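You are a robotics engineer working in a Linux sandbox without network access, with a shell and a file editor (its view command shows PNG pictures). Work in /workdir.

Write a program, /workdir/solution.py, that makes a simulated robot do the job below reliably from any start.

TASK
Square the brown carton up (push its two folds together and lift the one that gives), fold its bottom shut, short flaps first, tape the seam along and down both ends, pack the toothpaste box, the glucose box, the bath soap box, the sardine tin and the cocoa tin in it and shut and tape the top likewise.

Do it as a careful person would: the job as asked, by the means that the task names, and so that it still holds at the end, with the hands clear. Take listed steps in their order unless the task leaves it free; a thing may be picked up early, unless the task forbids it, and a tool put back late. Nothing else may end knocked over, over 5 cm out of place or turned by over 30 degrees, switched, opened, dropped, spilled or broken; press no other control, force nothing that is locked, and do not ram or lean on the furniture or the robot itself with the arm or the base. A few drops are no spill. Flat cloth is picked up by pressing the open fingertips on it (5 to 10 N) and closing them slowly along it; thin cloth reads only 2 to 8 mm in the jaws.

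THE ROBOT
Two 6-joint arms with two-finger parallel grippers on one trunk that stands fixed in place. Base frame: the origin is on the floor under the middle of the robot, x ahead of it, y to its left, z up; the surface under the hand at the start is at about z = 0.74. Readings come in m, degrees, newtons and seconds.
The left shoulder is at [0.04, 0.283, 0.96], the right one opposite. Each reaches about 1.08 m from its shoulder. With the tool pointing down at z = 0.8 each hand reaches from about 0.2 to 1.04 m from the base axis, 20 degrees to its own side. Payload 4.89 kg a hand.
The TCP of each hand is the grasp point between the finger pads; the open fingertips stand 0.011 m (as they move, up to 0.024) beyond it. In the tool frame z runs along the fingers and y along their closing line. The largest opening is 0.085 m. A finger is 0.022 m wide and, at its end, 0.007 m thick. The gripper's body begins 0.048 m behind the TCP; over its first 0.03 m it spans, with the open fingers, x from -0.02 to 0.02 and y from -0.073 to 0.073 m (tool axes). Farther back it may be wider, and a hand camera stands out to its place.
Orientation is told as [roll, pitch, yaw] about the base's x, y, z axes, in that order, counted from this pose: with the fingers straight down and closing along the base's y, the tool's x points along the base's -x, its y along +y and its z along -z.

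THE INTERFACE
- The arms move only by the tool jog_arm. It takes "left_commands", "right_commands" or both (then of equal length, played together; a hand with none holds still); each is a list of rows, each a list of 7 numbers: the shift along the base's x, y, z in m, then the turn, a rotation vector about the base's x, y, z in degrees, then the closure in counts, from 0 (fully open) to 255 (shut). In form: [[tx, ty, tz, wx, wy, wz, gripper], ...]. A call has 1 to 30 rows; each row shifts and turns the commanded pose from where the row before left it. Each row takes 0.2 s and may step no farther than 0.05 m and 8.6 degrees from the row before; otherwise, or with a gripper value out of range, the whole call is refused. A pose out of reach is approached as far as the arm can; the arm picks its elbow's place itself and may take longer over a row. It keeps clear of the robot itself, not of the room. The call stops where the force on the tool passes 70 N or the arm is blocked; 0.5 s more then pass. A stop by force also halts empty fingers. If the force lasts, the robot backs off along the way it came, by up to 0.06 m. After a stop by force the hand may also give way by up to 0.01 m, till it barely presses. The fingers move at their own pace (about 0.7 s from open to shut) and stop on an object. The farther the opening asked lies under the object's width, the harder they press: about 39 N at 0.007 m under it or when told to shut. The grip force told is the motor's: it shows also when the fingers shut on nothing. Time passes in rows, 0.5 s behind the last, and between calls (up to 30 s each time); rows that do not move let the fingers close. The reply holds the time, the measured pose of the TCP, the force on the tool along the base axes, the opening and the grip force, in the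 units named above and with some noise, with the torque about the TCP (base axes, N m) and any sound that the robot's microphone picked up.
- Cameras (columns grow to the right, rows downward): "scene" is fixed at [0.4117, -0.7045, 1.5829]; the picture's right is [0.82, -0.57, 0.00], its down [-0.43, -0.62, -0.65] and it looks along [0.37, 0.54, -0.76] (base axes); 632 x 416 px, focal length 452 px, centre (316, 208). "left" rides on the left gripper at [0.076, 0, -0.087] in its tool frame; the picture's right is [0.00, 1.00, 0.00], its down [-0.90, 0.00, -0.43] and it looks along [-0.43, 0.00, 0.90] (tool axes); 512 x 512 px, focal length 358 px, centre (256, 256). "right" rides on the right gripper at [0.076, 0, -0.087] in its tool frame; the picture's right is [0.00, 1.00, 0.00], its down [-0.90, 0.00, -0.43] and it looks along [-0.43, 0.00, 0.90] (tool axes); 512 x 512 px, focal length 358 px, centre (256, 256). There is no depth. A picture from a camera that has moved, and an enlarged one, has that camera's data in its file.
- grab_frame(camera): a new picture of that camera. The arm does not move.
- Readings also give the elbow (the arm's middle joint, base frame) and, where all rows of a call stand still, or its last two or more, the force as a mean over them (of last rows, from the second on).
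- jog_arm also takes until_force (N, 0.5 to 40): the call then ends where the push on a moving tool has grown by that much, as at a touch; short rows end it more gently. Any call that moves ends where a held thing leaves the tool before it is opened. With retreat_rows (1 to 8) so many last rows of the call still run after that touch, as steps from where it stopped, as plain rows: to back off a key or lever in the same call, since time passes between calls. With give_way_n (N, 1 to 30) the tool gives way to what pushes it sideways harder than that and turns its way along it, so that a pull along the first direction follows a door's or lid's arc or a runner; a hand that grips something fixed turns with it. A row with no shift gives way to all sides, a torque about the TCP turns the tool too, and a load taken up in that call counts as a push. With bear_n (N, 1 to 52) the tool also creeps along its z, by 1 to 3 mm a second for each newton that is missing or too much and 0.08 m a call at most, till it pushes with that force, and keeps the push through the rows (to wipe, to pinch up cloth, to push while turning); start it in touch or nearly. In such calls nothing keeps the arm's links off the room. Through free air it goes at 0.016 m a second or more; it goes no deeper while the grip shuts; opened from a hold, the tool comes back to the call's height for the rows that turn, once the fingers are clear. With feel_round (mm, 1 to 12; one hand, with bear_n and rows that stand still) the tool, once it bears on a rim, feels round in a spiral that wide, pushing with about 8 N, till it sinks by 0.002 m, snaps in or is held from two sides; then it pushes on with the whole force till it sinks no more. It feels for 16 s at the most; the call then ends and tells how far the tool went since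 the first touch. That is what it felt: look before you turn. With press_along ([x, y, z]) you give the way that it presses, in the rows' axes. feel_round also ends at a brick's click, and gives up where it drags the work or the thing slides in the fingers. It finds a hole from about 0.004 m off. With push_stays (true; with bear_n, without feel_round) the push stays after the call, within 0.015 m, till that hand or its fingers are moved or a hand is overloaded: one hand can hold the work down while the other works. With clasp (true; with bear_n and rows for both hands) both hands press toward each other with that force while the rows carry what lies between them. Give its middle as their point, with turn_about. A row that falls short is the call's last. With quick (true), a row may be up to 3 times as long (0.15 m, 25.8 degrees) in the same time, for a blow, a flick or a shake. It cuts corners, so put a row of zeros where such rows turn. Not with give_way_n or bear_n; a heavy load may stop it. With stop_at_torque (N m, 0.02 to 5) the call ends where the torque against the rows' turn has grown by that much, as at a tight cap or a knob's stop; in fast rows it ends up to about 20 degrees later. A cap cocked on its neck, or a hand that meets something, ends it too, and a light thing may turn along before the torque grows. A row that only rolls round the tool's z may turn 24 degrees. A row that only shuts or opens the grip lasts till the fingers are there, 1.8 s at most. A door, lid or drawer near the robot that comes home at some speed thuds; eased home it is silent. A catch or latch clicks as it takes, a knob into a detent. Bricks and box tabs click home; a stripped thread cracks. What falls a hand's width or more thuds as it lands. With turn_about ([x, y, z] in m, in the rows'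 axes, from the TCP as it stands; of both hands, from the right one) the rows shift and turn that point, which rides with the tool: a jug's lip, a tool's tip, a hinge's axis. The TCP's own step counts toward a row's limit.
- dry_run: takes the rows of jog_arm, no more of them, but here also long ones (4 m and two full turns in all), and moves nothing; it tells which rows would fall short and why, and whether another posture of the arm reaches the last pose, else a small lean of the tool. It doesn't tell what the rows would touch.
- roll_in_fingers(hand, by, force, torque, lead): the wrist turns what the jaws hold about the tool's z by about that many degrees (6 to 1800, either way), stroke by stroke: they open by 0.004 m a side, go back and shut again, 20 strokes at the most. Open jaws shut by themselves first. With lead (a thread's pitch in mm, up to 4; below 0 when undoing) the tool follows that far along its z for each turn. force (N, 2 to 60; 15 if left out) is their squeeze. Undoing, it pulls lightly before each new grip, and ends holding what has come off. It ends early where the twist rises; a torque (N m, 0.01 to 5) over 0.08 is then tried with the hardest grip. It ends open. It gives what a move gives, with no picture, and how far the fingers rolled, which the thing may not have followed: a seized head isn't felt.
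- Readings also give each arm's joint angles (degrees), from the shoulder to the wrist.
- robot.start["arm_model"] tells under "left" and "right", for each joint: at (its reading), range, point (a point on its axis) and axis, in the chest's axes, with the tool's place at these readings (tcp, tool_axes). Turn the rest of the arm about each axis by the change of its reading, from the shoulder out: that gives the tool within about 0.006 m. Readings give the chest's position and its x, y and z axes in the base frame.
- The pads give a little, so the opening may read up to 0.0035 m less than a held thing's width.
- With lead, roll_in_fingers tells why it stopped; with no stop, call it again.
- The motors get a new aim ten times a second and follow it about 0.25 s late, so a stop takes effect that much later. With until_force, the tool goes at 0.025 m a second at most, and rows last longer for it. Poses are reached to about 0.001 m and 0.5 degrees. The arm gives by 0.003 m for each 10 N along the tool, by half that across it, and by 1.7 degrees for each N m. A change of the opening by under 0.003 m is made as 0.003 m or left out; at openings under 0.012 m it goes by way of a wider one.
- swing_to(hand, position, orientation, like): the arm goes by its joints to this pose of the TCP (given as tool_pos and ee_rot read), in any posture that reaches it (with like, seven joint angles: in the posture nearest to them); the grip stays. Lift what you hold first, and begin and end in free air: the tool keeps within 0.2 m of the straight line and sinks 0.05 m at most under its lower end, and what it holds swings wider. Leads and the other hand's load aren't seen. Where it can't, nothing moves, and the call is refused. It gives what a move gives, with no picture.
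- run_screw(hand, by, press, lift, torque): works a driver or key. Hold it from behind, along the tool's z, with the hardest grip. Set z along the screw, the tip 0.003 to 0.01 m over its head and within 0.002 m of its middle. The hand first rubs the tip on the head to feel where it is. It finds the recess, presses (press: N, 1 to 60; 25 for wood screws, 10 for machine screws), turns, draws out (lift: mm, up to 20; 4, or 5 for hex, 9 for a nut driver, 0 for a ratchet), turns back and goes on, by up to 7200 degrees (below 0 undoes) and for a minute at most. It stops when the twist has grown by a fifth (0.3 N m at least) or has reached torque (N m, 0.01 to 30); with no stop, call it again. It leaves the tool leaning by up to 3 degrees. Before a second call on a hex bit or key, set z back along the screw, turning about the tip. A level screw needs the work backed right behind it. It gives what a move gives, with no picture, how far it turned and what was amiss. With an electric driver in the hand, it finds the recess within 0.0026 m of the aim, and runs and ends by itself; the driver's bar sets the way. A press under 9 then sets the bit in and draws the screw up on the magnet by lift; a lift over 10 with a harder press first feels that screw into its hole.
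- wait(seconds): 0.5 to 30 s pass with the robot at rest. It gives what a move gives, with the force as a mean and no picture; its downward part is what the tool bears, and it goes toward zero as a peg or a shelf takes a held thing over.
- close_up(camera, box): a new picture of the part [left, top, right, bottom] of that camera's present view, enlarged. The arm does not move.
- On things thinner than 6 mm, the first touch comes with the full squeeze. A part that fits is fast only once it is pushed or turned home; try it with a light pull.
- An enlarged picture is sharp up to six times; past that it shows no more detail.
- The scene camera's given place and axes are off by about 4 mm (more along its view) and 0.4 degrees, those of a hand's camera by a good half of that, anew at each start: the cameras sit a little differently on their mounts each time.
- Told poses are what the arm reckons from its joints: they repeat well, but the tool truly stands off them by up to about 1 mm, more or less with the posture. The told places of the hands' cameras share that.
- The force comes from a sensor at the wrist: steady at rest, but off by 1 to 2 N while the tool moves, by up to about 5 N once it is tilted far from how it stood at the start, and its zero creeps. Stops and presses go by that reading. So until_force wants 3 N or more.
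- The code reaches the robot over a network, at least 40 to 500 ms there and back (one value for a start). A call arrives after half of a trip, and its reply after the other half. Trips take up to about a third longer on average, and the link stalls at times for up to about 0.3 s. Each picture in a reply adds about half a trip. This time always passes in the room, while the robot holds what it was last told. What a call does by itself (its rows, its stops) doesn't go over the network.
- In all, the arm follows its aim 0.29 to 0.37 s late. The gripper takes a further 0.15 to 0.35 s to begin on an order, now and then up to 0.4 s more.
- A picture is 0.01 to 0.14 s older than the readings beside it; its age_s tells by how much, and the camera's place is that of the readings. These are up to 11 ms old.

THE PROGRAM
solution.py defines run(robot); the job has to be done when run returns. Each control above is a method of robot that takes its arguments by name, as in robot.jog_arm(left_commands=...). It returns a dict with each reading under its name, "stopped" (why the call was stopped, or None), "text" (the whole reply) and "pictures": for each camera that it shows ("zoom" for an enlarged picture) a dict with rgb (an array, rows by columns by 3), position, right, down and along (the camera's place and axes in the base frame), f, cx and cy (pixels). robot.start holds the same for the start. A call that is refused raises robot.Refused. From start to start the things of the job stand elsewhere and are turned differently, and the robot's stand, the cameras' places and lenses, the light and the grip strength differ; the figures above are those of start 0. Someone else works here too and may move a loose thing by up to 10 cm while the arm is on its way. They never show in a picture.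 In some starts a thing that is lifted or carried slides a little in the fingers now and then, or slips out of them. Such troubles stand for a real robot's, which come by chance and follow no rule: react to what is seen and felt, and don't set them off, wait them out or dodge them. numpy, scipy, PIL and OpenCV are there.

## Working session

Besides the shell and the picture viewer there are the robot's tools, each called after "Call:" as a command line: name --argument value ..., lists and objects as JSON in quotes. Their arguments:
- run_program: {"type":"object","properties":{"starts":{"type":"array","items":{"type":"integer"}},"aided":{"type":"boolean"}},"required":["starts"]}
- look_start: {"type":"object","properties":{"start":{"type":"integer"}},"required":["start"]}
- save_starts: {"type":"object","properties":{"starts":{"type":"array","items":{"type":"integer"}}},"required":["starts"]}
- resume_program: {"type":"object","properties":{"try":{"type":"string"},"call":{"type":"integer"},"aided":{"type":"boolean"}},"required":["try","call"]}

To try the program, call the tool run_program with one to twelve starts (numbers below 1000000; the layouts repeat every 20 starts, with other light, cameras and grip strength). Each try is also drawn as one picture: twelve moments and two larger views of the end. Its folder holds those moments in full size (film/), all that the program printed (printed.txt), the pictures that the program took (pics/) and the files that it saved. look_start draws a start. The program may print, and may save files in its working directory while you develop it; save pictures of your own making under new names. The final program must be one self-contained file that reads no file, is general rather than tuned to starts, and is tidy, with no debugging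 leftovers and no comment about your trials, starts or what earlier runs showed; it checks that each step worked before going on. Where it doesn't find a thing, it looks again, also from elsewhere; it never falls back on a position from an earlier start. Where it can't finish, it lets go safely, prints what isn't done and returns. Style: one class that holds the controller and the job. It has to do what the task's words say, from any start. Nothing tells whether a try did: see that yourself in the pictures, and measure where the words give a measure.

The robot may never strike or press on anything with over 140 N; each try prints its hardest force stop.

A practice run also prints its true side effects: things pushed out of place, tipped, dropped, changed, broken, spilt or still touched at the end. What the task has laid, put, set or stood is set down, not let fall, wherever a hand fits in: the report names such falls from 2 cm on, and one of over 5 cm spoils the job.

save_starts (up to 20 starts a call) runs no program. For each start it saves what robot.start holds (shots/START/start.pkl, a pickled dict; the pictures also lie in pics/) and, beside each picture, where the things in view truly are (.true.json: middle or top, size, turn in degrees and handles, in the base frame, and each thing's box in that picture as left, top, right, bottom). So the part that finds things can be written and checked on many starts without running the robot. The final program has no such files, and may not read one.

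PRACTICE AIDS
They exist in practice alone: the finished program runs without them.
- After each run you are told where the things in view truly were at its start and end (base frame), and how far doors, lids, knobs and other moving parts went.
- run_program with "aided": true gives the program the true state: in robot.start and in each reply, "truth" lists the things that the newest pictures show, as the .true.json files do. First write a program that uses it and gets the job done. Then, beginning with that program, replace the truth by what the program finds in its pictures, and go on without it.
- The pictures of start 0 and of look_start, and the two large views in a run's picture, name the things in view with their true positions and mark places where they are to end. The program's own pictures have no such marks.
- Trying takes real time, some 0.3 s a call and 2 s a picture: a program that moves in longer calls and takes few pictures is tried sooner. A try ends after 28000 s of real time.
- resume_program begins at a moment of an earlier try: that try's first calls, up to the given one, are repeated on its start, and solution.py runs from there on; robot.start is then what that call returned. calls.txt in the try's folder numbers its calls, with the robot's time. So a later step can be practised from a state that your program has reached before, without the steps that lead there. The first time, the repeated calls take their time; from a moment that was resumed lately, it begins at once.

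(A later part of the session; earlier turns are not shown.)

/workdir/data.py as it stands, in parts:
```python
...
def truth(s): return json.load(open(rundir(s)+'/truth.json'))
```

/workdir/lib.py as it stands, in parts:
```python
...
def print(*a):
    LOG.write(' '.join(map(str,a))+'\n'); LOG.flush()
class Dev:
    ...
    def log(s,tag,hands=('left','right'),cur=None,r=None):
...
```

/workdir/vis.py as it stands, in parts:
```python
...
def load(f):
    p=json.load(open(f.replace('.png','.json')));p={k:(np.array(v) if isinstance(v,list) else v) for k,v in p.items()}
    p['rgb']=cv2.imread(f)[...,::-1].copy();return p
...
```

```bash
cd /workdir; cat ik.py geo.py vis.py data.py gaps.py mont.py; cat tmp/t3.py; ls runs runs/018_start7 runs/018_start7/pics; cat runs/018_start7/calls.txt | tail -20
```

```text
from geo import *
def ik(sg,p,R):
    B=np.array([.06,sg*.42,.96]); z=R[:,2]; W=p-.242*z; d=W-B; r=np.hypot(*d[:2])
    ph=np.arctan2(d[1],d[0])+sg*np.arcsin(min(1,.1333/r)); D=np.array([np.cos(ph),np.sin(ph),0]); L=sg*np.array([D[1],-D[0],0])
    A=sg*unit(np.cross(L,z)); w2=W-.0997*A; w1=w2-.1333*L; a,b=(w1-B)@D,(w1-B)[2]; l=np.hypot(a,b)
    slack=.8172-l; l=min(l,.817)
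    j3=np.pi-np.arccos((.425**2+.3922**2-l*l)/(2*.425*.3922)); j1=np.arctan2(a,b)-np.arccos((.425**2+l*l-.3922**2)/(2*.425*l))
    el=B+.425*(np.sin(j1)*D+np.cos(j1)*Z); j4=np.arctan2(A[2],A@D)+j1+j3
    j5=np.arccos(z@L); j6=np.arctan2(-sg*(A@R[:,1]),-(A@R[:,0]))
    q=np.degrees([-sg*ph,j1,j3,j4,j5,j6])
    S=np.vstack([seg(B+.138*L,el+.138*L,.055),seg(el+.138*L,el,.06),seg(el,w1,.04),seg(w1-.02*L,w2,.041),seg(w2-.02*A,W,.041),seg(W-.02*z,p-.13*z,.04)])
    return q,slack,S
def whole(sg,p,R,w,gun=None):
    q,slack,S=ik(sg,p,R); P,n=world(p,R,w); P=P[::4]
    if gun is not None: P=np.vstack([P,gun[::2]])
    return q,slack,np.vstack([np.column_stack([P,np.zeros(len(P))]),S])
if __name__=='__main__':
    for h,sg in(('left',1),('right',-1)):
        a=Arm(h); p,R=np.array([.55,sg*.05,.9]),turn(Y,-30)@turn(X,-sg*25)@rpy(0,0,-sg*50); a.to(p,R); print(a.q,ik(sg,p,R)[:2])
import numpy as np
from kin import *
from scipy.spatial import cKDTree
def boxpts(lo,hi,res=0.004):
    ax=[np.linspace(a,b,max(2,int(np.ceil((b-a)/res))+1)) for a,b in zip(lo,hi)]
    G=np.stack(np.meshgrid(*ax,indexing='ij'),-1); m=np.ones(G.shape[:3],bool); m[1:-1,1:-1,1:-1]=False
    return G[m]
def link(a,b,r,xw):
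    a,b=np.array(a),np.array(b); d=unit(b-a); n=np.array([-d[1],d[0]]); L=np.linalg.norm(b-a)
    o=[a+d*t+n*s for t in np.linspace(0,L,int(L/.004)+2) for s in(-r,r)]+[c+r*np.array([np.cos(t),np.sin(t)]) for c in(a,b) for t in np.linspace(0,6.28,10)]
    return np.array([[x,p[0],-p[1]] for p in o for x in np.linspace(-xw,xw,5)])
def tipext(w):
    s=(w/2+0.008-0.0125)/0.0572; return 0.011+0.0572*(np.sqrt(1-s*s)-0.747)*0.87
_c={}
def hand(w):
    w=round(w,3)
    if w in _c: return _c[w]
    e=tipext(w); f=w/0.085; y=w/2
    P={}
    P['pad']=boxpts([-.011,y,e-.0375],[.011,y+.007,e],.003)
    P['finger']=boxpts([-.008,y+.007,e-.04],[.008,y+.0125,e-.006],.003)
    a=np.radians(np.interp(f,[0,1],[-42,7])); top=np.array([.0306,.084])+.032*np.array([np.cos(a),np.sin(a)])
    bot=np.array([y+.025,.049-e]); inn=np.array([y+.008,.044-e])
    P['knuckle']=np.vstack([link(top,bot,.0065,.0135),link([.0306,.084],top,.0065,.008),link(bot,inn,.005,.0135)])
    P['inner']=link([.0125,.077],inn,.0065,.0195)
    P={k:np.vstack([v,v*[1,-1,1]]) for k,v in P.items()}
    P['palm']=np.vstack([boxpts([-.015,-.022,-.07],[.015,.022,-.048]),boxpts([-.015,-.043,-.1],[.015,.043,-.07])])
    P['base']=np.array([[.04*np.cos(t),.04*np.sin(t),-h] for t in np.linspace(0,6.28,40) for h in np.arange(.1,.29,.006)])
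    P['conn']=boxpts([-.054,-.0175,-.12],[-.03,.0175,-.083])
    P['cam']=np.vstack([boxpts([-.012,-.014,-.025],[.012,.014,0])@turn(Y,-25.5).T+[.076,0,-.087],boxpts([.04,-.005,-.125],[.07,.005,-.103])])
    names=np.concatenate([[k]*len(v) for k,v in P.items()]); _c[w]=(np.vstack(list(P.values())),names); return _c[w]
def world(p,R,w): P,n=hand(w); return P@R.T+p,n
def sdf(P,box):
    c,A,h=box; q=np.abs((P-c)@A)-h
def carton(c,ang,depth=0.187):
    """c: centre at the long hinge plane; ang: dict L,R,N,F in degrees"""
    B={}
    for k,w,half,dz,ln in(('L',Y,.122,-.004,.082),('R',-Y,.122,-.004,.082),('N',-X,.087,0,.12),('F',X,.087,0,.12)):
        a=np.radians(ang.get(k,0)); d=-w*np.sin(a)+Z*np.cos(a); n=w*np.cos(a)+Z*np.sin(a); t=np.cross(w,Z)
        B[k]=(c+w*half+dz*Z+.043*d,np.column_stack([d,n,t]),np.array([.043,.00175,ln]))
        B['wall'+k]=(c+w*half+(dz-depth)/2*Z,np.column_stack([Z,w,t]),np.array([(depth+dz)/2,.00175,ln]))
    return B
def clear(p,R,w,B,lim=0.012):
    P,n=world(p,R,w); o=[]
    for k,b in B.items():
        d=sdf(P,b)
        for part in dict.fromkeys(n[d<lim]): o.append(f"{k}:{part}{d[n==part].min()*1000:.0f}")
    return ' '.join(o)
def between(a,b):
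    P,n=world(*a); Q,m=world(*b); d,i=cKDTree(P).query(Q); j=d.argmin(); return f"{n[i[j]]}-{m[j]}{d[j]*1000:.0f}"
def seg(a,b,r): n=int(np.linalg.norm(b-a)/.012)+2; return np.column_stack([np.linspace(a,b,n),np.full(n,r)])
def links(a):
    t,R,P,A=a.fk(a.q); w3=t-.242*R[:,2]; e=P[1]+(P[2]-P[1])-A[1]*((P[2]-P[1])@A[1]); lat=unit(P[4]-P[3]); rad=unit(w3-P[4])
    return np.vstack([seg(P[1],e,.055),seg(e,P[2],.06),seg(P[2],P[3],.04),seg(P[3]-.02*lat,P[4],.041),seg(P[4]-.02*rad,w3,.041),seg(w3-.02*R[:,2],t-.13*R[:,2],.04)])
def cyl(c,r,z0,z1): return np.array([[c[0]+q*np.cos(t),c[1]+q*np.sin(t),z] for t in np.linspace(0,6.28,int(r*900)+8) for z in np.linspace(z0,z1,8) for q in((r,r*.6,r*.2) if z in(z0,z1) else (r,))])
GUN=np.vstack([cyl((.0365,.011),.054,.003,.053),cyl((.0365,.011),.014,.053,.058),cyl((.1415,-.048),.012,.003,.055),boxpts([-.153,-.025,.013],[-.02,-.004,.045],.007),boxpts([-.02,-.05,0],[.14,.02,.003],.008),boxpts([.12,-.04,.003],[.135,-.022,.055],.007)])
def body(a,w,gun=None):
    P,n=world(a.p,a.Rc,w); B=np.vstack([np.column_stack([P[::3],np.zeros(len(P[::3]))]),links(a)])
    if gun is not None: B=np.vstack([B,np.column_stack([gun,np.zeros(len(gun))])])
    return B
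def gap(A,B):
    best=(9,None)
    for ra in np.unique(A[:,3]):
        T=cKDTree(A[A[:,3]==ra,:3]); d,i=T.query(B[:,:3]); d=d-ra-B[:,3]; j=d.argmin()
        if d[j]<best[0]: best=(d[j],(ra,B[j]))
    return best
import json,numpy as np,cv2
def load(f):
    p=json.load(open(f.replace('.png','.json')));p={k:(np.array(v) if isinstance(v,list) else v) for k,v in p.items()}
    p['rgb']=cv2.imread(f)[...,::-1].copy();return p
def proj(p,P):
    G=np.asarray(P)-p['position'];d=G@p['along'];return np.stack([p['cx']+p['f']*(G@p['right'])/d,p['cy']+p['f']*(G@p['down'])/d],-1)
def ray(p,uv):
    d=p['along']+(uv[0]-p['cx'])/p['f']*p['right']+(uv[1]-p['cy'])/p['f']*p['down'];return d/np.linalg.norm(d)
def plane(p,o,a,b,ra,rb,res,grid=0.01):
    A=np.arange(ra[0],ra[1],res);B=np.arange(rb[1],rb[0],-res)
    P=np.asarray(o)+A[None,:,None]*a+B[:,None,None]*b;uv=proj(p,P)-.5
    im=cv2.remap(p['rgb'],uv[...,0].astype('f4'),uv[...,1].astype('f4'),cv2.INTER_CUBIC)
    if grid:
        for x in np.arange(np.ceil(ra[0]/grid)*grid,ra[1]-res,grid):
            i=int(round((x-ra[0])/res));im[::5,i]=255
            if round(x/grid)%2==0: cv2.putText(im,f'{x*1000:.0f}',(i-10,10),0,.35,(255,255,0))
        for y in np.arange(np.ceil(rb[0]/grid)*grid+grid,rb[1]-res,grid):
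            i=int(round((rb[1]-y)/res));im[i,::5]=255
            if round(y/grid)%2==0: cv2.putText(im,f'{y*1000:.0f}',(0,i+3),0,.35,(255,255,0))
    return im
def save(im,f='/workdir/tmp/m.png'): cv2.imwrite(f,np.ascontiguousarray(im[...,::-1]))
import glob,json,numpy as np,cv2
from vis import load
def rundir(s): return f'runs/{"017" if s<10 else "019"}_start{s}'
def pics(s): return [dict(load(f),file=f) for f in sorted(glob.glob(rundir(s)+'/pics/*.png')) if 'scene' not in f and '/000_' not in f]
def truth(s): return json.load(open(rundir(s)+'/truth.json'))
import json,numpy as np
from scipy.spatial.transform import Rotation as Rot
def things(s):
    T={}
    for c in('scene','left','right'):
        for t in json.load(open(f'shots/{s}/pics/000_{c}.true.json'))['things']: T[t['name'].replace('brown carton ','')]=t
    return T
def rect(t):
    a=np.radians(t['yaw']);u=np.array([np.cos(a),np.sin(a)]);v=np.array([-u[1],u[0]]);c=np.array(t['centre'][:2]);l,w=t['size'][:2]
    if 'cocoa' in t['name']: return np.array([c+0.027*np.array([np.cos(b),np.sin(b)]) for b in np.linspace(0,6.28,20)])
    return np.array([c+i*l/2*u+j*w/2*v for i in np.linspace(-1,1,15) for j in np.linspace(-1,1,7)])
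if __name__=='__main__':
  for s in range(20):
    T=things(s);t=T['inside'];a=np.radians(t['yaw']+90);u=np.array([np.cos(a),np.sin(a)]);v=np.array([-u[1],u[0]])
    c=np.array(t['top'][:2])+0.0445*u
    o=[]
    for n,x in T.items():
        if 'size' in x and n not in('inside','brown carton'):
            P=(rect(x)-c)@np.array([u,v]).T
            if 'gun' in n: o.append(f"gun yaw{x['yaw']} rel{(np.array(x['centre'][:2])-c)@np.array([u,v]).T}")
            elif 'leaf' in n: o.append(f"leaf {P[:,0].min()-0.136:.3f} y{x['yaw']}")
            else:
                m=abs(P[:,0])<0.136
                if m.any() and P[m,1].min()-0.122<0.06: o.append(f"{n[:4]} {P[m,1].min()-0.122:.3f}")
    print(s,c.round(3),t['yaw']+90,o)
import sys
from PIL import Image, ImageDraw
def mont(files,out,cols=3,size=None):
    ims=[Image.open(f).convert('RGB') for f in files]
    if size: ims=[i.resize((size,int(i.height*size/i.width)),Image.LANCZOS) for i in ims]
    w=max(i.width for i in ims);h=max(i.height for i in ims)
    cols=min(cols,len(ims))
    W=Image.new('RGB',(w*cols,h*((len(ims)+cols-1)//cols)))
    for k,(i,f) in enumerate(zip(ims,files)):
        ImageDraw.Draw(i).text((3,3),f.split('/')[-1],fill=(255,255,0))
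        W.paste(i,((k%cols)*w,(k//cols)*h))
    W.save(out)
if __name__=='__main__':
    mont(sys.argv[4:],sys.argv[1],int(sys.argv[2]),int(sys.argv[3]) or None)
import sys; sys.path.insert(0,'/workdir')
from ik import *
import itertools
exec(open('/workdir/flaps.py').read())
def gun(F,y,z,th,lean):
    G=F.Q@turn(Y,-90)@turn(Z,270-th); o=F.c+y*F.v+z*Z-G@ROLLER
    return whole(-1,o+G@GRIP,G@turn(Y,-lean)@rpy(0,0,180),.022,GUN@G.T+o)
PATH=[(-.136,-.045,145),(-.13,.01,100),(-.12,.014,60),(-.03,.014,60),(.04,.014,60),(.122,.014,60),(.136,0,25),(.136,-.045,25),(.17,-.045,55)]
for lean in(25,40):
 for yaw in(0,20,40):
  for y in(-.25,-.12):
   for x,z in((.48,.845),(.68,.845),(.48,.927),(.68,.927)):
    F=Flaps(np.array([x,y,z]),yaw); S=[gun(F,*k,lean) for k in PATH]; Q=np.array([s[0] for s in S])
    st=whole(1,*F.straddle(90,.028,True)); g1=min(gap(st[2],s[2])[0] for s in S[:4])
    best=(-9,)
    for hy,lf,ll,v in[(-135,25,20,.07),(-135,25,40,.08),(-160,15,40,.08),(-160,15,55,.08),(-90,30,40,.08),(-135,25,0,.06),(-160,15,20,.06)]:
        R=F.Q@turn(Y,lf)@turn(X,-ll)@rpy(0,0,hy); b=whole(1,press(R,0,F.c+.068*F.u+v*F.v,Z),R,0)
        if b[1]<.01: continue
        g=min(gap(b[2],s[2])[0] for s in S[3:]); best=max(best,(round(g*1000),hy,lf,ll,v,round(b[1],2),round(b[0][5])))
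    print(lean,yaw,x,y,z,'| R j5 %.0f..%.0f j4 %.0f..%.0f j6 %.0f..%.0f j3<%.0f low %.3f'%(Q[:,4].min(),Q[:,4].max(),Q[:,3].min(),Q[:,3].max(),Q[:,5].min(),Q[:,5].max(),Q[:,2].max(),min((s[2][s[2][:,3]>0,2]-.04).min() for s in S)),'| str %.2f gap %.0f'%(st[1],g1*1000),best)
runs:
002_start3
003_start17
004_start7
005_start7
006_start7
007_start7
008_start7
009_start7
010_start7
011_start7
012_start7
013_start7
014_start7
015_start7
016_start7
017_start0
017_start1
017_start2
017_start3
017_start4
017_start5
017_start6
017_start7
017_start8
017_start9
018_start7
019_start10
019_start11
019_start12
019_start13
019_start14
019_start15
019_start16
019_start17
019_start18
019_start19

runs/018_start7:
calls.txt
film
film.png
log.txt
pics
printed.txt
solution.py

runs/018_start7/pics:
177_left.json
177_left.png
178_scene.json
178_scene.png
180_left.json
180_left.png
181_zoom.json
181_zoom.png
189_right.json
189_right.png
190_scene.json
190_scene.png
204_left.json
204_left.png
205_scene.json
205_scene.png
144 237.4 s wait
145 239.1 s jog_arm
146 240.8 s jog_arm
147 242.8 s jog_arm
148 243.1 s grab_frame
149 243.4 s grab_frame
150 246.2 s jog_arm
151 247.7 s jog_arm
152 249.2 s jog_arm
153 250.5 s jog_arm
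154 251.9 s jog_arm
155 254.8 s jog_arm
156 257.6 s jog_arm
157 259.2 s jog_arm
158 260.5 s jog_arm
159 261.9 s jog_arm
160 263.3 s jog_arm
161 264.3 s jog_arm
162 264.6 s grab_frame
163 264.9 s grab_frame
```

```bash
cd /workdir; for r in 005 012 016 018; do echo "#### $r"; python3 - runs/${r}_start7 <<'PY'
import sys,re
t=open(sys.argv[1]+'/log.txt').read()
t=re.sub(r'\n   truth ',' =>',t); t=re.sub(r' +',' ',t).replace('[ ','[').replace(' ]',']')
print(t[:4200])
PY
done
```

```text
#### 005
[3.8] low |L [0.61 -0.1277 0.7635] e[1 -1 -1] 0d F[-0.1,0.4,0.2] |R [0.6094 -0.5756 0.7639] e[0 -1 0] 0d F[0.2,0.0,0.6]
[5.8] push |R [0.6091 -0.5581 0.7637] e[0 -33 0] 0d F[0.5,-1.0,-0.4] STOP stopped in row 6 (right hand): the force on the tool changed
[7.1] press |R [0.6097 -0.5545 0.779] e[1 -2 0] 1d F[0.1,-7.9,-0.6] => bw=178 ton:[0.611, -0.254, 0.746] y-90.0 t2 lw=2
[8.1] press 0.012 |R [0.6098 -0.5513 0.7803] e[1 -5 2] 1d F[0.5,-17.2,0.0] => bw=178 ton:[0.611, -0.251, 0.746] y-90.0 t2 lw=2
[9.2] press 0.016 |R [0.6098 -0.5493 0.7811] e[1 -7 2] 1d F[0.4,-21.7,1.4] => bw=172 ton:[0.611, -0.25, 0.742] y-90.0 t0 lw=8
[10.5] arc 14 |L [0.6104 -0.1215 0.7635] e[1 6 -1] 1d F[-0.5,15.1,1.7] |R [0.609 -0.5491 0.7945] e[0 -4 1] 1d F[0.7,-13.6,0.6] => bw=168 ton:[0.611, -0.252, 0.742] y-90.0 t0 lw=12
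[12.2] arc 30 |L [0.6112 -0.1348 0.7632] e[2 4 -1] 0d F[0.3,10.3,0.0] |R [0.6092 -0.5502 0.8338] e[0 -3 1] 0d F[0.8,-8.8,1.8] => bw=154 ton:[0.611, -0.266, 0.742] y-90.0 t0 lw=26
[15.2] arc 90 |L [0.6101 -0.2026 0.7659] e[1 1 -1] 1d F[-0.3,3.7,-2.0] |R [0.61 -0.4703 0.9211] e[1 -1 0] 0d F[1.7,-3.5,2.3] => bw=86 ton:[0.61, -0.344, 0.747] y-90.0 t2 lw=94
[16.9] arc 110 |L [0.6101 -0.1995 0.7656] e[1 1 -1] 1d F[-0.9,3.1,-2.1] |R [0.6099 -0.408 0.9133] e[1 -1 1] 0d F[2.6,-3.0,4.7] => bw=55 ton:[0.611, -0.373, 0.752] y-90.0 t5 lw=125
[19.1] left off |L [0.6099 -0.0609 0.8656] e[0 0 -1] 0d F[-0.6,0.0,-1.1] => bw=61 ton:[0.611, -0.371, 0.742] y-90.0 t0 lw=119 rw=119
[20.6] arc 125 |R [0.6092 -0.3683 0.8926] e[0 0 1] 0d F[3.2,-0.7,4.7] => bw=48 ton:[0.611, -0.363, 0.742] y-90.0 t0 lw=132 rw=132
[21.6] arc 110 |R [0.6088 -0.4076 0.9129] e[0 0 0] 0d F[2.9,-0.4,3.7] => bw=63 ton:[0.611, -0.363, 0.742] y-90.0 t0 lw=117 rw=117
[22.9] arc 100 |R [0.6092 -0.4383 0.9199] e[0 0 1] 0d F[2.1,0.5,3.1] => bw=72 ton:[0.611, -0.363, 0.742] y-90.0 t0 lw=108 rw=108
[24.1] arc 90 |R [0.6098 -0.4693 0.9216] e[1 0 1] 0d F[1.8,0.2,2.2] => bw=82 ton:[0.611, -0.363, 0.742] y-90.0 t0 lw=98 rw=98
[25.4] arc 80 |R [0.6086 -0.488 0.9174] e[0 1 1] 0d F[1.1,0.7,1.2] => bw=87 ton:[0.611, -0.363, 0.742] y-90.0 t0 lw=93 rw=93
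[27.5] arc 110 |R [0.6094 -0.4073 0.9128] e[0 0 0] 0d F[3.0,-0.9,3.9] => bw=68 ton:[0.611, -0.343, 0.742] y-90.0 t0 lw=112 rw=112
[29.6] arc 140 |R [0.6111 -0.338 0.8753] e[2 -3 13] 1d F[0.1,-14.2,39.3] => bw=45 ton:[0.613, -0.33, 0.742] y-90.0 t0 lw=135 rw=135
[31.3] arc 110 |R [0.6085 -0.4076 0.9123] e[-1 0 0] 0d F[3.2,0.5,4.0] => bw=71 ton:[0.613, -0.33, 0.742] y-90.0 t0 lw=109 rw=109
[32.5] arc 100 |R [0.6093 -0.4377 0.9197] e[0 0 0] 0d F[2.0,0.1,2.6] => bw=82 ton:[0.613, -0.33, 0.742] y-90.0 t0 lw=98 rw=98
[33.8] arc 90 |R [0.6098 -0.4688 0.9214] e[1 1 1] 0d F[1.5,0.3,1.8] => bw=92 ton:[0.613, -0.33, 0.742] y-90.0 t0 lw=88 rw=88
[35.0] arc 80 |R [0.6097 -0.4884 0.9177] e[1 0 1] 0d F[1.4,0.6,1.4] => bw=98 ton:[0.613, -0.33, 0.742] y-90.0 t0 lw=82 rw=82
[37.1] arc 110 |R [0.6095 -0.4074 0.9132] e[0 0 1] 0d F[2.9,-0.3,4.0] => bw=71 ton:[0.613, -0.33, 0.742] y-90.0 t0 lw=109 rw=109
[40.0] arc 155 |R [0.613 -0.3296 0.8682] e[4 -18 44] 1d F[1.4,-2.5,8.3] STOP stopped in row 9 (right hand): the force on the tool passed ## stops so far: 1, the hardest at 79 N => bw=45 ton:[0.616, -0.314, 0.742] y-90.0 t0 lw=135 rw=135
[41.2] arc 110 |R [0.6084 -0.4096 0.914] e[-1 -2 2] 0d F[2.7,0.1,3.8] ## stops so far: 1, the hardest at 79 N => bw=76 ton:[0.616, -0.314, 0.742] y-90.0 t0 lw=104 rw=104
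[42.5] arc 100 |R [0.6083 -0.4393 0.9206] e[-1 -1 1] 1d F[1.8,0.1,2.9] ## stops so far: 1, the hardest at 79 N => bw=88 ton:[0.616, -0.314, 0.742] y-90.0 t0 lw=92 rw=92
[43.8] arc 90 |R [0.6088 -0.4707 0.922] e[0 -1 1] 0d F[1.6,0.5,1.9] ## stops so far: 1, the hardest at 79 N => bw=93 ton:[0.616, -0.314, 0.742] y-90.0 t0 lw=87 rw=87
[45.0] arc 80 |R [0.6087 -0.4902 0.9184] e[0 -2 2] 0d F[0.7,0.7,1.4] ## stops so far: 1, the hardest at 79 N => bw=94 ton:[0.616, -0.314, 0.742] y-90.0 t0 lw=86 rw=86
[47.1] arc 110 |R [0.6085 -0.4089 0.914] e[-1 -1 2] 0d F[2.4,-0.3,4.3] ## stops so far: 1, the hardest at 79 N => bw=76 ton:[0.616, -0.314, 0.742] y-90.0 t0 lw=104 rw=104
[50.8] wait |L [0.611 -0.0569 0.8652] F[-0.6,-0.4,-0.7] |R [0.6085 -0.4093 0.9139] F[2.4,-0.4,3.6] ## stops 
#### 012
[123.2] N68 |L [0.6649 -0.2068 0.9823] e[0 0 0] 0d F[-2.7,-0.7,0.6] M[-0.37,-0.06,-0.11] w0.0036 |R [0.5938 -0.433 0.9527] e[0 0 0] 0d F[1.7,-2.9,3.9] M[0.36,0.12,-0.21] w0.0036
[124.9] open |L [0.6672 -0.2064 0.9825] e[0 1 -1] 1d F[-2.1,0.0,-1.3] M[-0.18,-0.2,0.23] w0.03 => ton:[0.531, -0.318, 0.876] y-90.0 t90 fbf=68 lbf=88 lw=90 gun:[0.624, -0.701, 0.769] y10.0 t0 rbf=88
[127.6] round |L [0.6704 -0.2051 1.0126] e[0 0 -1] 0d F[-0.3,-0.3,-1.1] M[-0.09,-0.02,0.03] w0.036 => ton:[0.531, -0.318, 0.876] y-90.0 t90 fbf=68 lbf=88 lw=90 gun:[0.624, -0.701, 0.769] y10.0 t0 rbf=88
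[129.4] F68 |L [0.6242 -0.204 0.9837] e[2 1 5] 1d F[4.9,1.4,6.7] M[-0.07,-0.11,0.05] w0.0367 => bbf=60 ton:[0.527, -0.32, 0.876] y-89.0 t90 fbf=69 lbf=89 lw=90 gun:[0.624, -0.701, 0.769] y10.0 t0 rbf=88
[131.4] open |R [0.5913 -0.4329 0.9559] e[-1 0 -1] 0d F[0.1,-1.5,-1.2] M[0.38,0.21,-0.22] w0.018 => bbf=61 ton:[0.526, -0.32, 0.876] y-89.0 t90 fbf=69 lbf=89 lw=90 gun:[0.624, -0.701, 0.769] y10.0 t0 rbf=88
[134.8] back |R [0.5991 -0.6195 1.0494] e[-1 0 -1] 1d F[0.4,0.4,0.1] M[-0.06,0.07,0.0] w0.0852 => bbf=61 ton:[0.526, -0.32, 0.876] y-89.0 t90 fbf=69 lbf=89 lw=90 gun:[0.624, -0.701, 0.769] y10.0 t0 rbf=88
[136.2] F90 |L [0.6182 -0.2043 0.9594] e[0 0 6] 1d F[0.1,-0.1,10.3] M[-0.16,-0.17,0.07] w0.0268 => bbf=84 ton:[0.523, -0.32, 0.876] y-89.0 t90 fbf=86 lbf=90 lw=90 gun:[0.624, -0.701, 0.769] y10.0 t0 rbf=90
[137.7] press |L [0.6184 -0.2044 0.9525] e[0 0 7] 1d F[0.7,0.3,13.1] M[-0.17,-0.16,0.07] w0.0271 => bbf=90 ton:[0.523, -0.32, 0.876] y-89.0 t90 fbf=90 lbf=90 lw=90 gun:[0.624, -0.701, 0.769] y10.0 t0 rbf=90 => bbf=90 ton:[0.523, -0.32, 0.876] y-89.0 t90 fbf=90 lbf=90 lw=90 rbf=90
[145.0] over |R [0.5849 -0.7226 0.8868] e[0 0 -1] 1d F[0.4,0.3,1.0] M[-0.01,0.1,-0.02] w0.0604
[147.2] down |R [0.5846 -0.7225 0.7671] e[-1 0 -1] 1d F[0.2,-0.3,1.1] M[0.05,0.07,0.01] w0.0604
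[148.8] grip |R [0.5845 -0.7228 0.7677] e[-1 0 0] 1d F[0.6,-0.3,3.7] M[0.19,0.11,-0.09] w0.0221 => bbf=90 ton:[0.523, -0.32, 0.876] y-89.0 t90 fbf=90 lbf=90 lw=90 gun:[0.626, -0.698, 0.769] y9.0 t0 rbf=90
[150.7] lift |R [0.5843 -0.7222 0.7967] e[-1 0 -1] 1d F[0.0,0.0,-3.5] M[-0.1,0.31,-0.03] w0.0221 => bbf=90 ton:[0.523, -0.32, 0.876] y-89.0 t90 fbf=90 lbf=90 lw=90 gun:[0.626, -0.697, 0.797] y9.0 t0 rbf=90
[151.9] wait |L [0.6186 -0.2044 0.9525] F[0.6,0.0,13.3] M[-0.15,-0.19,0.09] w0.0271 |R [0.5843 -0.7223 0.7966] F[0.0,-0.1,-3.6] M[-0.08,0.3,-0.02] w0.0221
[154.1] lift |R [0.5845 -0.7227 0.9966] e[-1 0 -21] 0d F[-0.3,0.2,0.5] M[-0.01,-0.01,-0.04] w0.0 STOP stopped in row 5 (right hand): the held thing left the tool; ## heard: thud => bbf=88 ton:[0.523, -0.32, 0.876] y-89.0 t90 fbf=89 lbf=90 lw=90 gun:[0.607, -0.723, 0.769] y6.0 t0 rbf=90
[160.0] turn |R [0.5999 -0.7202 1.08] e[0 0 0] 0d F[-0.2,-1.2,2.1] M[0.14,0.2,0.05] w0.0 => bbf=88 ton:[0.524, -0.32, 0.876] y-89.0 t90 fbf=88 lbf=90 lw=90 gun:[0.607, -0.723, 0.769] y6.0 t0 rbf=90
[161.7] pre |R [0.6197 -0.584 1.0293] e[1 0 0] 0d F[0.1,-0.9,2.1] M[0.13,0.22,0.03] w0.0 => bbf=88 ton:[0.524, -0.32, 0.876] y-89.0 t90 fbf=88 lbf=90 lw=90 gun:[0.607, -0.723, 0.769] y6.0 t0 rbf=90
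[162.9] wait |L [0.6182 -0.2043 0.9554] F[0.5,-0.2,4.7] M[-0.18,-0.06,0.01] w0.0268 |R [0.6197 -0.584 1.0294] F[0.0,-0.8,2.1] M[0.12,0.22,0.03] w0.0 => bbf=88 ton:[0.524, -0.32, 0.876] y-89.0 t90 fbf=88 lbf=90 lw=90 gun:[0.607, -0.723, 0.769] y6.0 t0 rbf=90

#### 016
[177.7] pre |R [0.6161 -0.6341 0.9545] e[0 0 0] 0d F[-0.6,-0.5,-1.6] M[-0.13,0.24,-0.07] w0.0221 => bbf=90 ton:[0.523, -0.32, 0.876] y-89.0 t90 fbf=90
[179.0] in 0.002 |R [0.6161 -0.6239 0.9546] e[0 -2 0] 1d F[-0.6,-5.8,-1.8] M[-0.41,0.14,-0.1] w0.0221 => bbf=90 ton:[0.522, -0.32, 0.877] y-89.0 t90 fbf=90
[180.1] in 0.004 |R [0.6156 -0.6226 0.9552] e[0 -3 0] 1d F[0.0,-9.5,-1.4] M[-0.6,0.17,0.0] w0.0221 => bbf=90 ton:[0.522, -0.319, 0.877] y-89.0 t90 fbf=90
[181.2] in 0.006 |R [0.6158 -0.621 0.9548] e[0 -3 0] 1d F[-0.1,-10.9,-1.6] M[-0.73,0.14,-0.01] w0.0221 => bbf=90 ton:[0.522, -0.318, 0.877] y-89.0 t90 fbf=90
[182.6] up |R [0.6159 -0.6204 0.9742] e[0 -2 -1] 1d F[-0.2,-7.0,-2.7] M[-0.7,0.22,-0.01] w0.0223 ## heard: rip => bbf=90 ton:[0.522, -0.318, 0.877] y-89.0 t90 fbf=90
[184.3] up |R [0.6161 -0.6204 0.9998] e[0 -2 0] 1d F[0.1,-6.0,-2.7] M[-0.63,0.23,-0.03] w0.0223 ## heard: rip => bbf=90 ton:[0.522, -0.318, 0.877] y-89.0 t90 fbf=90
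[186.6] edge 30 |R [0.6154 -0.5623 1.0814] e[1 -1 -1] 0d F[0.2,-2.6,-1.6] M[-0.13,0.19,0.0] w0.0223 => bbf=90 ton:[0.522, -0.319, 0.876] y-89.0 t90 fbf=90
[188.9] edge 60 |R [0.6135 -0.4745 1.1214] e[0 -1 0] 0d F[0.4,-0.9,-0.7] M[0.16,0.32,0.01] w0.0221 => bbf=90 ton:[0.522, -0.319, 0.876] y-89.0 t90 fbf=90
[191.2] edge 90 |R [0.6126 -0.3788 1.114] e[1 -1 0] 0d F[0.9,-2.2,0.4] M[0.19,0.49,0.05] w0.0221 ## heard: rip => bbf=90 ton:[0.522, -0.319, 0.876] y-89.0 t90 fbf=90
[193.8] top |R [0.6102 -0.2566 1.1171] e[1 -1 3] 1d F[1.2,-1.5,7.6] M[-0.33,0.54,-0.01] w0.0221 ## heard: rip, rip => bbf=90 ton:[0.522, -0.319, 0.876] y-89.0 t90 fbf=90
[196.9] left off |L [0.7183 0.1256 1.0951] e[0 0 -7] 1d F[-0.4,-0.1,-1.3] M[-0.13,-0.02,0.01] w0.0264 => bbf=90 ton:[0.523, -0.319, 0.876] y-89.0 t90 fbf=90
[198.4] top 0.03 0 |R [0.6104 -0.2275 1.1175] e[2 -2 1] 0d F[1.1,-0.9,5.9] M[-0.16,0.51,-0.05] w0.0221 ## heard: rip => bbf=90 ton:[0.525, -0.319, 0.876] y-89.0 t90 fbf=90
[199.9] top 0.06 -0.001 |R [0.6092 -0.1967 1.1178] e[1 -1 0] 0d F[0.9,-1.1,4.0] M[0.04,0.48,0.0] w0.0221 ## heard: rip => bbf=90 ton:[0.525, -0.319, 0.876] y-89.0 t90 fbf=90
[201.4] top 0.09 -0.003 |R [0.6092 -0.167 1.1187] e[1 -1 -1] 0d F[0.8,-1.1,0.7] M[0.32,0.45,0.06] w0.0221 => bbf=90 ton:[0.525, -0.319, 0.876] y-89.0 t90 fbf=90
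[202.9] top 0.12 0 |R [0.6078 -0.1367 1.1173] e[0 -1 1] 1d F[1.4,-1.4,6.5] M[-0.25,0.48,-0.02] w0.0221 ## heard: rip => bbf=90 ton:[0.525, -0.319, 0.876] y-89.0 t90 fbf=90
[204.9] edge 30 |R [0.6078 -0.0891 1.0943] e[1 -1 -1] 0d F[1.7,0.1,0.5] M[0.59,0.51,0.01] w0.0221 => bbf=90 ton:[0.526, -0.321, 0.876] y-89.0 t90 fbf=90
[206.6] edge 60 |R [0.607 -0.0511 1.0629] e[1 -1 -1] 0d F[1.7,-0.3,0.0] M[0.58,0.53,-0.07] w0.0221 => bbf=90 ton:[0.526, -0.322, 0.876] y-89.0 t90 fbf=90
[208.2] edge 90 |R [0.6063 -0.0227 1.0228] e[1 -1 0] 0d F[1.9,-1.0,0.4] M[0.64,0.57,-0.03] w0.0221 => bbf=90 ton:[0.525, -0.324, 0.876] y-89.0 t90 fbf=90
[209.7] down -0.02 |R [0.6071 -0.0235 1.0009] e[2 -1 0] 0d F[2.4,-0.5,1.1] M[0.7,0.68,-0.07] w0.0221 => bbf=90 ton:[0.525, -0.325, 0.876] y-89.0 t90 fbf=90
[211.2] down -0.045 |R [0.6068 -0.0241 0.9759] e[1 -1 0] 0d F[1.8,-0.7,0.6] M[0.68,0.62,-0.02] w0.0221 => bbf=90 ton:[0.525, -0.325, 0.876] y-89.0 t90 fbf=90
[212.6] down -0.07 |R [0.6069 -0.0239 0.9508] e[2 -1 0] 0d F[1.5,-0.5,0.9] M[0.68,0.64,-0.03] w0.0221 => bbf=90 ton:[0.525, -0.325, 0.876] y-89.0 t90 fbf=90
[214.7] tilt 35 |R [0.6069 -0.0536 0.9895] e[1 -1 0] 0d F[1.7,-0.3,0.5] M[0.62,0.61,-0.06] w0.0221 => bbf=90 ton:[0.525, -0.327, 0.876] y-88.0 t90 fbf=90
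[216.1] tilt 45 |R [0.6074 -0.0786 1.0104] e[1 -1 0] 0d F[1.5,-0.7,-0.5] M[0.52,0.48,-0.02] w0.0221 => bbf=90 ton:[0.525, -0.327, 0.876] y-88.0 t90 fbf=90
[217.6] tilt 55 |R [0.6073 -0.1065 1.0257] e[1 -1 -1] 0d F[1.4,0.3,-0.5] M[0.48,0.45,-0.05] w0.0221 => bbf=90 ton:[0.525, -0.337, 0.876] y-88.0 t90 fbf=90
[219.0] tilt 65 |R [0.6077 -0.1372 1.0371] e[0 -1 0] 0d F[1.0,0.4,-0.7] M[0.39,0.36,0.01] w0.0221 => bbf=90 ton:[0.525, -0.352, 0.876] y-88.0 t90 fbf=90
[220.9] away |R [0.6081 -0.0964 1.0372] e[1 -1 0] 0d F[1.1,-0.8,-1.2] M[0.41,0.4,0.05] w0.0221 ## heard: snap => bbf=90 ton:[0.525, -0.352, 0.876] y-88.0 t90 fbf=90

#### 018
[225.6] up |R [0.6171 -0.5321 1.1704] e[-1 0 0] 0d F[0.6,-0.3,-1.4]
[232.9] turn |R [0.5995 -0.719 1.08] e[0 1 0] 0d F[0.0,0.2,-2.9]
[236.1] over |R [0.5864 -0.7182 0.7757] e[0 1 0] 0d F[-0.6,0.2,-2.2]
[237.4] wait |L [0.7184 0.1252 1.095] F[-0.3,-0.2,-1.1] |R [0.5864 -0.7182 0.7758] F[-0.7,0.1,-2.2]
[239.1] down |R [0.5864 -0.7188 0.7679] e[0 0 10] 1d F[-0.1,0.3,-1.8] STOP stopped in row 5 (right hand): the force on the tool changed
[240.8] open |R [0.5863 -0.7185 0.7681] e[0 0 0] 1d F[0.2,0.6,0.8]
[242.8] up |R [0.5857 -0.7185 1.0182] e[-1 0 0] 1d F[-0.1,0.2,1.0] => ton:[0.525, -0.352, 0.876] y-88.0 t90 ftf=1 gun:[0.628, -0.694, 0.769] y9.0 t0 rtf=-0
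[246.2] near |L [0.6294 -0.0764 1.0081] e[28 108 129] 12d F[-0.8,0.1,-1.1] |R [0.6049 -0.6076 0.9907] e[-9 -94 112] 30d F[-1.5,-0.3,0.7] ## right hand out of reach, approached as far as the arm can: row 9 (row 9: joint 6 at its end (1 is at the shoulder); short by 0.012 m and 7.0 degrees)
[247.7] clasp |L [0.6314 -0.098 1.0072] e[28 117 128] 12d F[-0.8,0.3,-1.2] |R [0.6029 -0.594 0.991] e[-9 -111 112] 31d F[-0.8,-0.3,0.0] ## right hand out of reach, approached as far as the arm can: row 3 (row 3: joint 6 at its end (1 is at the shoulder); short by 0.009 m and 1.0 degrees) => btf=0 ton:[0.525, -0.352, 0.876] y-88.0 t90 ftf=1 ltf=-0 gun:[0.628, -0.694, 0.769] y9.0 t0 rtf=-0
[249.2] turn |L [0.6286 -0.0833 1.0415] e[26 103 204] 79d F[-0.9,-0.3,-1.3] |R [0.5982 -0.5872 1.0248] e[-5 -133 187] 99d F[-1.1,-0.1,0.0] ## right hand out of reach, approached as far as the arm can: row 3 (row 3: joint 6 at its end (1 is at the shoulder); short by 0.009 m and 1.0 degrees) => btf=0 ton:[0.525, -0.352, 0.876] y-88.0 t90 ftf=1 ltf=-0 gun:[0.628, -0.694, 0.769] y9.0 t0 rtf=-0
[250.5] down |L [0.6286 -0.0836 1.0355] e[26 102 204] 79d F[-0.8,0.4,-0.9] |R [0.5979 -0.5873 1.0197] e[-5 -133 188] 99d F[-0.8,0.2,0.5]
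[251.9] open |L [0.6281 -0.0674 1.036] e[25 103 204] 79d F[-0.9,-0.2,-1.0] |R [0.5978 -0.603 1.0191] e[-5 -133 187] 99d F[-0.8,0.0,0.1] => btf=0 ton:[0.525, -0.352, 0.876] y-88.0 t90 ftf=1 ltf=-0 gun:[0.628, -0.694, 0.769] y9.0 t0 rtf=-0
[254.8] back |L [0.6239 -0.0574 1.0351] e[27 103 203] 56d F[-3.4,1.1,-1.0] |R [0.5928 -0.6141 1.019] e[-4 -134 187] 70d F[0.4,-1.4,2.3] ## right hand out of reach, approached as far as the arm can: row 10 (row 10: the arm can't take that pose from this posture; short by 0.001 m and 6.0 degrees)
[257.6] clasp |L [0.6232 -0.084 1.0359] e[26 102 204] 56d F[-3.2,1.8,-0.6] |R [0.5914 -0.5888 1.0193] e[-6 -135 187] 70d F[0.1,-1.8,2.3] => btf=0 ton:[0.525, -0.352, 0.876] y-88.0 t90 ftf=1 ltf=-0 gun:[0.628, -0.694, 0.769] y9.0 t0 rtf=-0
[259.2] turn |L [0.624 -0.0811 1.0613] e[21 65 258] 141d F[-3.3,0.8,-1.4] |R [0.5916 -0.5881 1.045] e[-11 -174 242] 154d F[0.5,-1.2,2.1] ## right hand out of reach, approached as far as the arm can: row 3 (row 3: the arm can't take that pose from this posture; short by 0.002 m and 5.0 degrees) => btf=0 ton:[0.525, -0.352, 0.876] y-88.0 t90 ftf=1 ltf=-0 gun:[0.628, -0.694, 0.769] y9.0 t0 rtf=-0
[260.5] down |L [0.6242 -0.0812 1.0545] e[21 65 259] 141d F[-3.3,1.3,-0.8] |R [0.5915 -0.588 1.0381] e[-11 -174 242] 154d F[0.1,-1.2,2.4]
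[261.9] open |L [0.624 -0.0655 1.0544] e[21 64 259] 141d F[-3.3,0.7,-0.9] |R [0.5929 -0.6032 1.038] e[-10 -173 242] 154d F[0.5,-1.6,2.5] => btf=0 ton:[0.525, -0.352, 0.876] y-88.0 t90 ftf=1 ltf=-0 gun:[0.628, -0.694, 0.769] y9.0 t0 rtf=-0
[263.3] off |L [0.6236 -0.055 1.0749] e[22 10 78] 116d F[-3.0,1.0,-1.4] |R [0.592 -0.6097 1.05] e[-9 -115 53] 130d F[-0.2,-1.0,1.8] ## right hand out of reach, approached as far as the arm can: row 1 (row 1: the arm can't take that pose from this posture; short by 0.009 m and 0.0 degrees)
[264.3] look |L [0.6236 -0.0676 1.0832] e[24 132 -17] 98d F[-3.1,1.5,-1.0] |R [0.5893 -0.6115 1.0504] e[89 38 -50] 162d F[0.4,-1.2,2.0] ## right hand out of reach, approached as far as the arm can: row 1 (row 1: joint 6 at its end (1 is at the shoulder); short by 0.014 m and 7.0 degrees) => bbf=90 btf=0 bw=90 ton:[0.525, -0.352, 0.876] y-88.0 t90 fbf=90 ftf=1 lbf=90 ltf=-0 lw=90 gun:[0.628, -0.694, 0.769] y9.0 t0 rbf=90 rtf=-0 rw=90
right bottom flap [0.616, -0.472, 0.923] [0.615, -0.4
```

View /workdir/tmp/m.png

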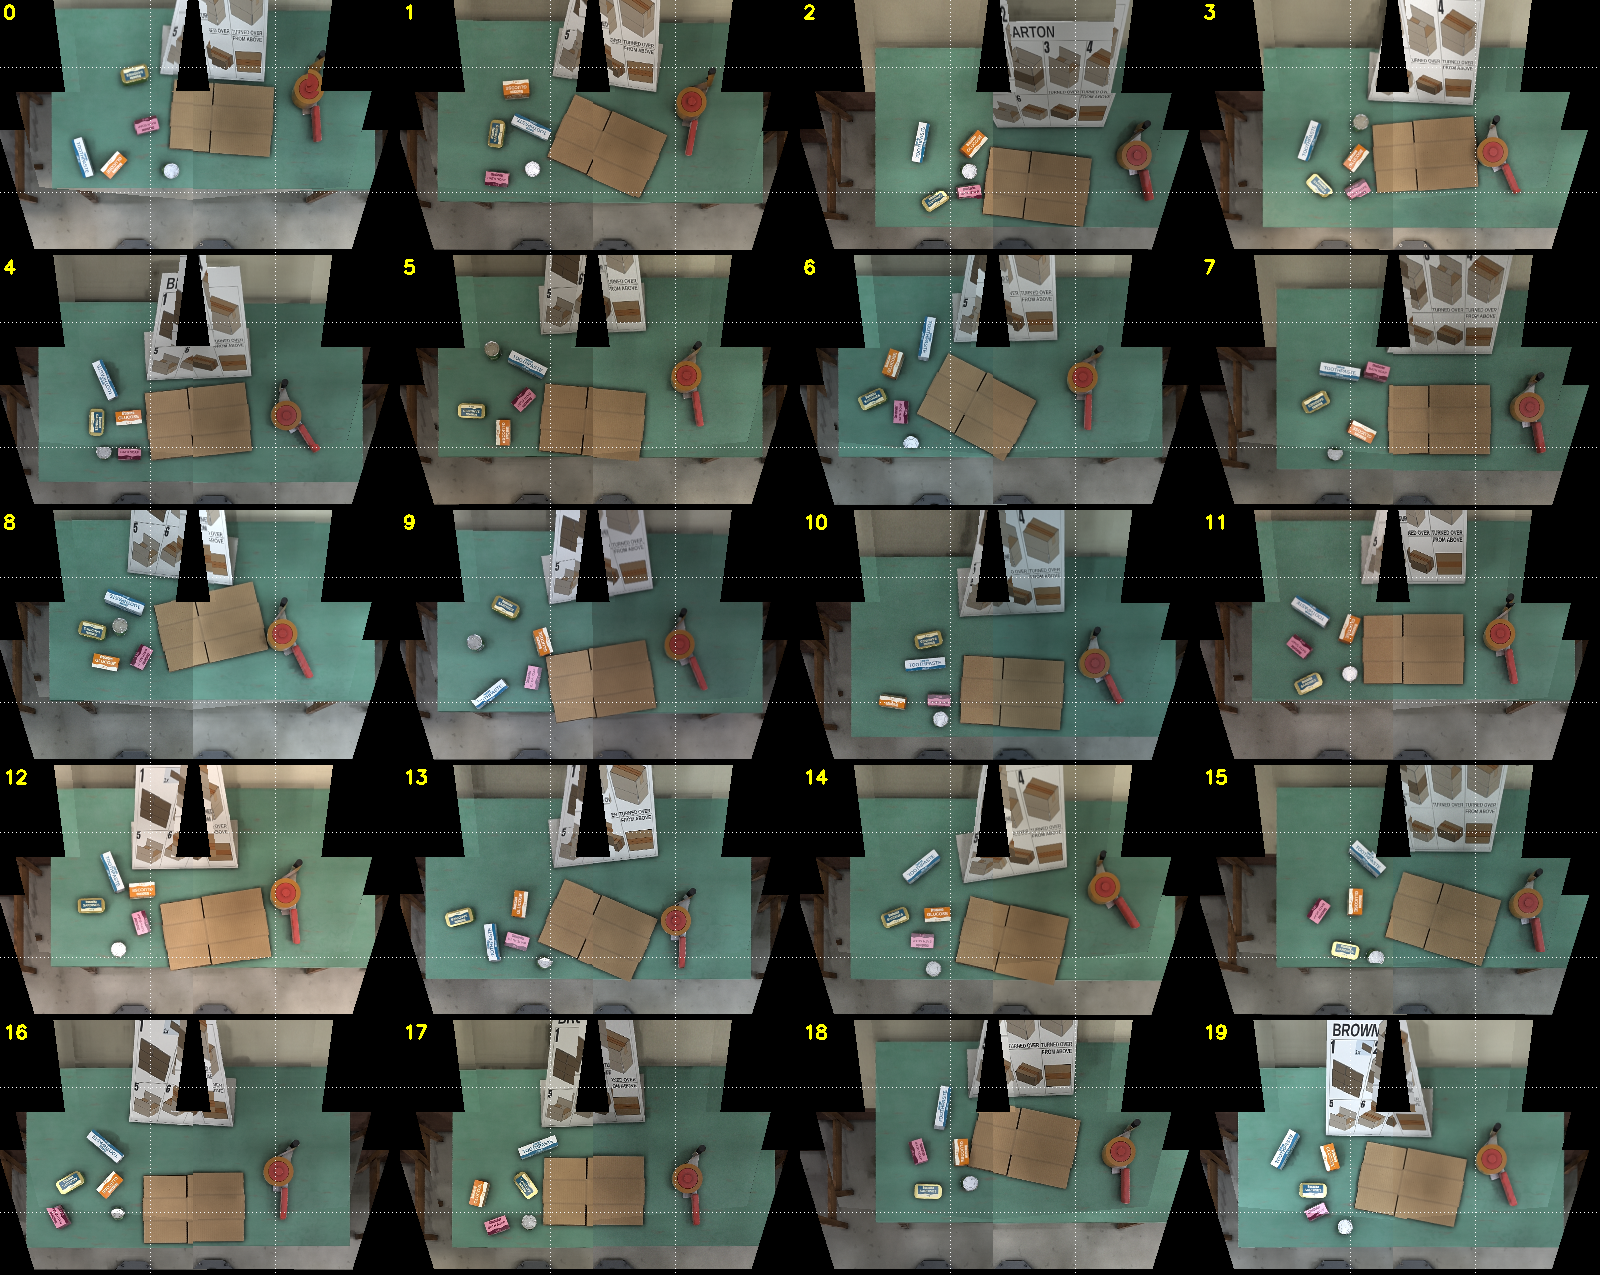

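```bash
cd /workdir; python3 mont.py tmp/a.png 3 512 runs/019_start12/pics/00[1-9]*_{left,right}.png runs/019_start12/pics/01*_{left,right}.png 2>&1 | tail -1; ls runs/019_start12/pics | tr '\n' ' '; cat runs/019_start12/pics/000_left.json; python3 - <<'PY'
import json
T=json.load(open('/workdir/runs/019_start12/truth.json'))
for k,t in T.items(): print(k,t)
PY
```

```text
000_left.json 000_left.png 000_right.json 000_right.png 000_scene.json 000_scene.png 002_left.json 002_left.png 003_right.json 003_right.png 006_left.json 006_left.png 007_right.json 007_right.png 010_right.json 010_right.png 012_right.json 012_right.png 015_left.json 015_left.png 018_left.json 018_left.png 020_left.json 020_left.png 023_left.json 023_left.png 025_left.json 025_left.png {"position": [0.5703, 0.1717, 1.0859], "right": [0.0003, 1.0, -0.0008], "down": [0.9023, 0.0001, 0.431], "along": [0.431, -0.0009, -0.9023], "f": 358.5, "cx": 256.0, "cy": 256.0, "age_s": 0.033}brown carton {'name': 'brown carton', 'centre': [0.594, -0.177, 0.742], 'size': [0.24, 0.101, 0.004], 'yaw': -81.0, 'tilt': 0, 'foot_top_z': [0.74, 0.743]}
toothpaste box {'name': 'toothpaste box', 'centre': [0.828, 0.147, 0.757], 'size': [0.15, 0.04, 0.034], 'yaw': -158.0, 'tilt': 0, 'foot_top_z': [0.74, 0.774]}
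inside {'name': 'brown carton inside', 'top': [0.55, -0.184, 0.828], 'size': [0.228, 0.158], 'yaw': -81.0}
glucose box {'name': 'glucose box', 'centre': [0.759, 0.035, 0.76], 'size': [0.095, 0.05, 0.04], 'yaw': 94.0, 'tilt': 0, 'foot_top_z': [0.74, 0.78]}
bath soap box {'name': 'bath soap box', 'centre': [0.634, 0.037, 0.756], 'size': [0.085, 0.052, 0.033], 'yaw': 17.0, 'tilt': 0, 'foot_top_z': [0.74, 0.773]}
sardine tin {'name': 'sardine tin', 'centre': [0.7, 0.229, 0.753], 'size': [0.104, 0.056, 0.027], 'yaw': -88.0, 'tilt': 0, 'foot_top_z': [0.74, 0.767]}
cocoa tin {'name': 'cocoa tin', 'centre': [0.533, 0.123, 0.762], 'size': [0.054, 0.054, 0.044], 'yaw': -16.0, 'tilt': 0, 'foot_top_z': [0.74, 0.784]}
back wall {'name': 'brown carton back wall', 'centre': [0.621, -0.345, 0.752], 'moves': 'turns', 'axis': [-0.99, -0.16, 0.0], 'pivot': [0.64, -0.463, 0.75], 'now': 178.0, 'shut_open': [90.0, 0.0]}
back top flap {'name': 'brown carton back top flap', 'centre': [0.713, -0.33, 0.752], 'handles': [[0.748, -0.325, 0.752]], 'moves': 'turns', 'axis': [-0.16, 0.99, 0.0], 'pivot': [0.671, -0.337, 0.752], 'now': 0.0, 'shut_open': [90.0, 0.0]}
left wall {'name': 'brown carton left wall', 'centre': [0.589, -0.142, 0.749], 'moves': 'turns', 'axis': [-0.99, -0.16, 0.0], 'pivot': [0.602, -0.226, 0.75], 'now': 2.0, 'shut_open': [90.0, 0.0]}
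front top flap {'name': 'brown carton front top flap', 'centre': [0.687, -0.162, 0.742], 'handles': [[0.721, -0.157, 0.742]], 'moves': 'turns', 'axis': [0.16, -0.99, 0.0], 'pivot': [0.644, -0.169, 0.742], 'now': 0.0, 'shut_open': [90.0, 0.0]}
left top flap {'name': 'brown carton left top flap', 'centre': [0.678, -0.128, 0.749], 'handles': [[0.712, -0.123, 0.749]], 'moves': 'turns', 'axis': [-0.16, 0.99, -0.03], 'pivot': [0.635, -0.135, 0.749], 'now': 0.0, 'shut_open': [90.0, 0.0]}
right wall {'name': 'brown carton right wall', 'centre': [0.626, -0.38, 0.745], 'moves': 'turns', 'axis': [-0.99, -0.16, 0.0], 'pivot': [0.613, -0.296, 0.743], 'now': 2.0, 'shut_open': [90.0, 0.0]}
back bottom flap {'name': 'brown carton back bottom flap', 'centre': [0.528, -0.36, 0.752], 'handles': [[0.5, -0.404, 0.752]], 'moves': 'turns', 'axis': [0.16, -0.99, 0.0], 'pivot': [0.571, -0.353, 0.752], 'now': 0.0, 'shut_open': [90.0, 0.0]}
front bottom flap {'name': 'brown carton front bottom flap', 'centre': [0.501, -0.192, 0.742], 'handles': [[0.461, -0.159, 0.742]], 'moves': 'turns', 'axis': [-0.16, 0.99, 0.0], 'pivot': [0.544, -0.185, 0.742], 'now': 0.0, 'shut_open': [90.0, 0.0]}
right top flap {'name': 'brown carton right top flap', 'centre': [0.715, -0.365, 0.745], 'handles': [[0.749, -0.36, 0.745]], 'moves': 'turns', 'axis': [0.16, -0.99, 0.03], 'pivot': [0.672, -0.372, 0.745], 'now': -0.0, 'shut_open': [90.0, 0.0]}
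red tape gun {'name': 'red tape gun', 'centre': [0.707, -0.544, 0.769], 'size': [0.307, 0.125, 0.058], 'yaw': 6.0, 'tilt': 0, 'foot_top_z': [0.74, 0.798], 'handles': [[0.616, -0.571, 0.769]]}
right bottom flap {'name': 'brown carton right bottom flap', 'centre': [0.537, -0.394, 0.745], 'handles': [[0.499, -0.372, 0.744]], 'moves': 'turns', 'axis': [-0.16, 0.99, -0.03], 'pivot': [0.58, -0.387, 0.745], 'now': -0.0, 'shut_open': [90.0, 0.0]}
carton leaflet {'name': 'carton leaflet', 'centre': [0.948, -0.138, 0.873], 'size': [0.42, 0.193, 0.265], 'yaw': -89.0, 'tilt': 0, 'foot_top_z': [0.74, 1.005]}
left bottom flap {'name': 'brown carton left bottom flap', 'centre': [0.5, -0.156, 0.749], 'handles': [[0.47, -0.189, 0.75]], 'moves': 'turns', 'axis': [0.16, -0.99, 0.03], 'pivot': [0.543, -0.15, 0.749], 'now': 0.0, 'shut_open': [90.0, 0.0]}
```

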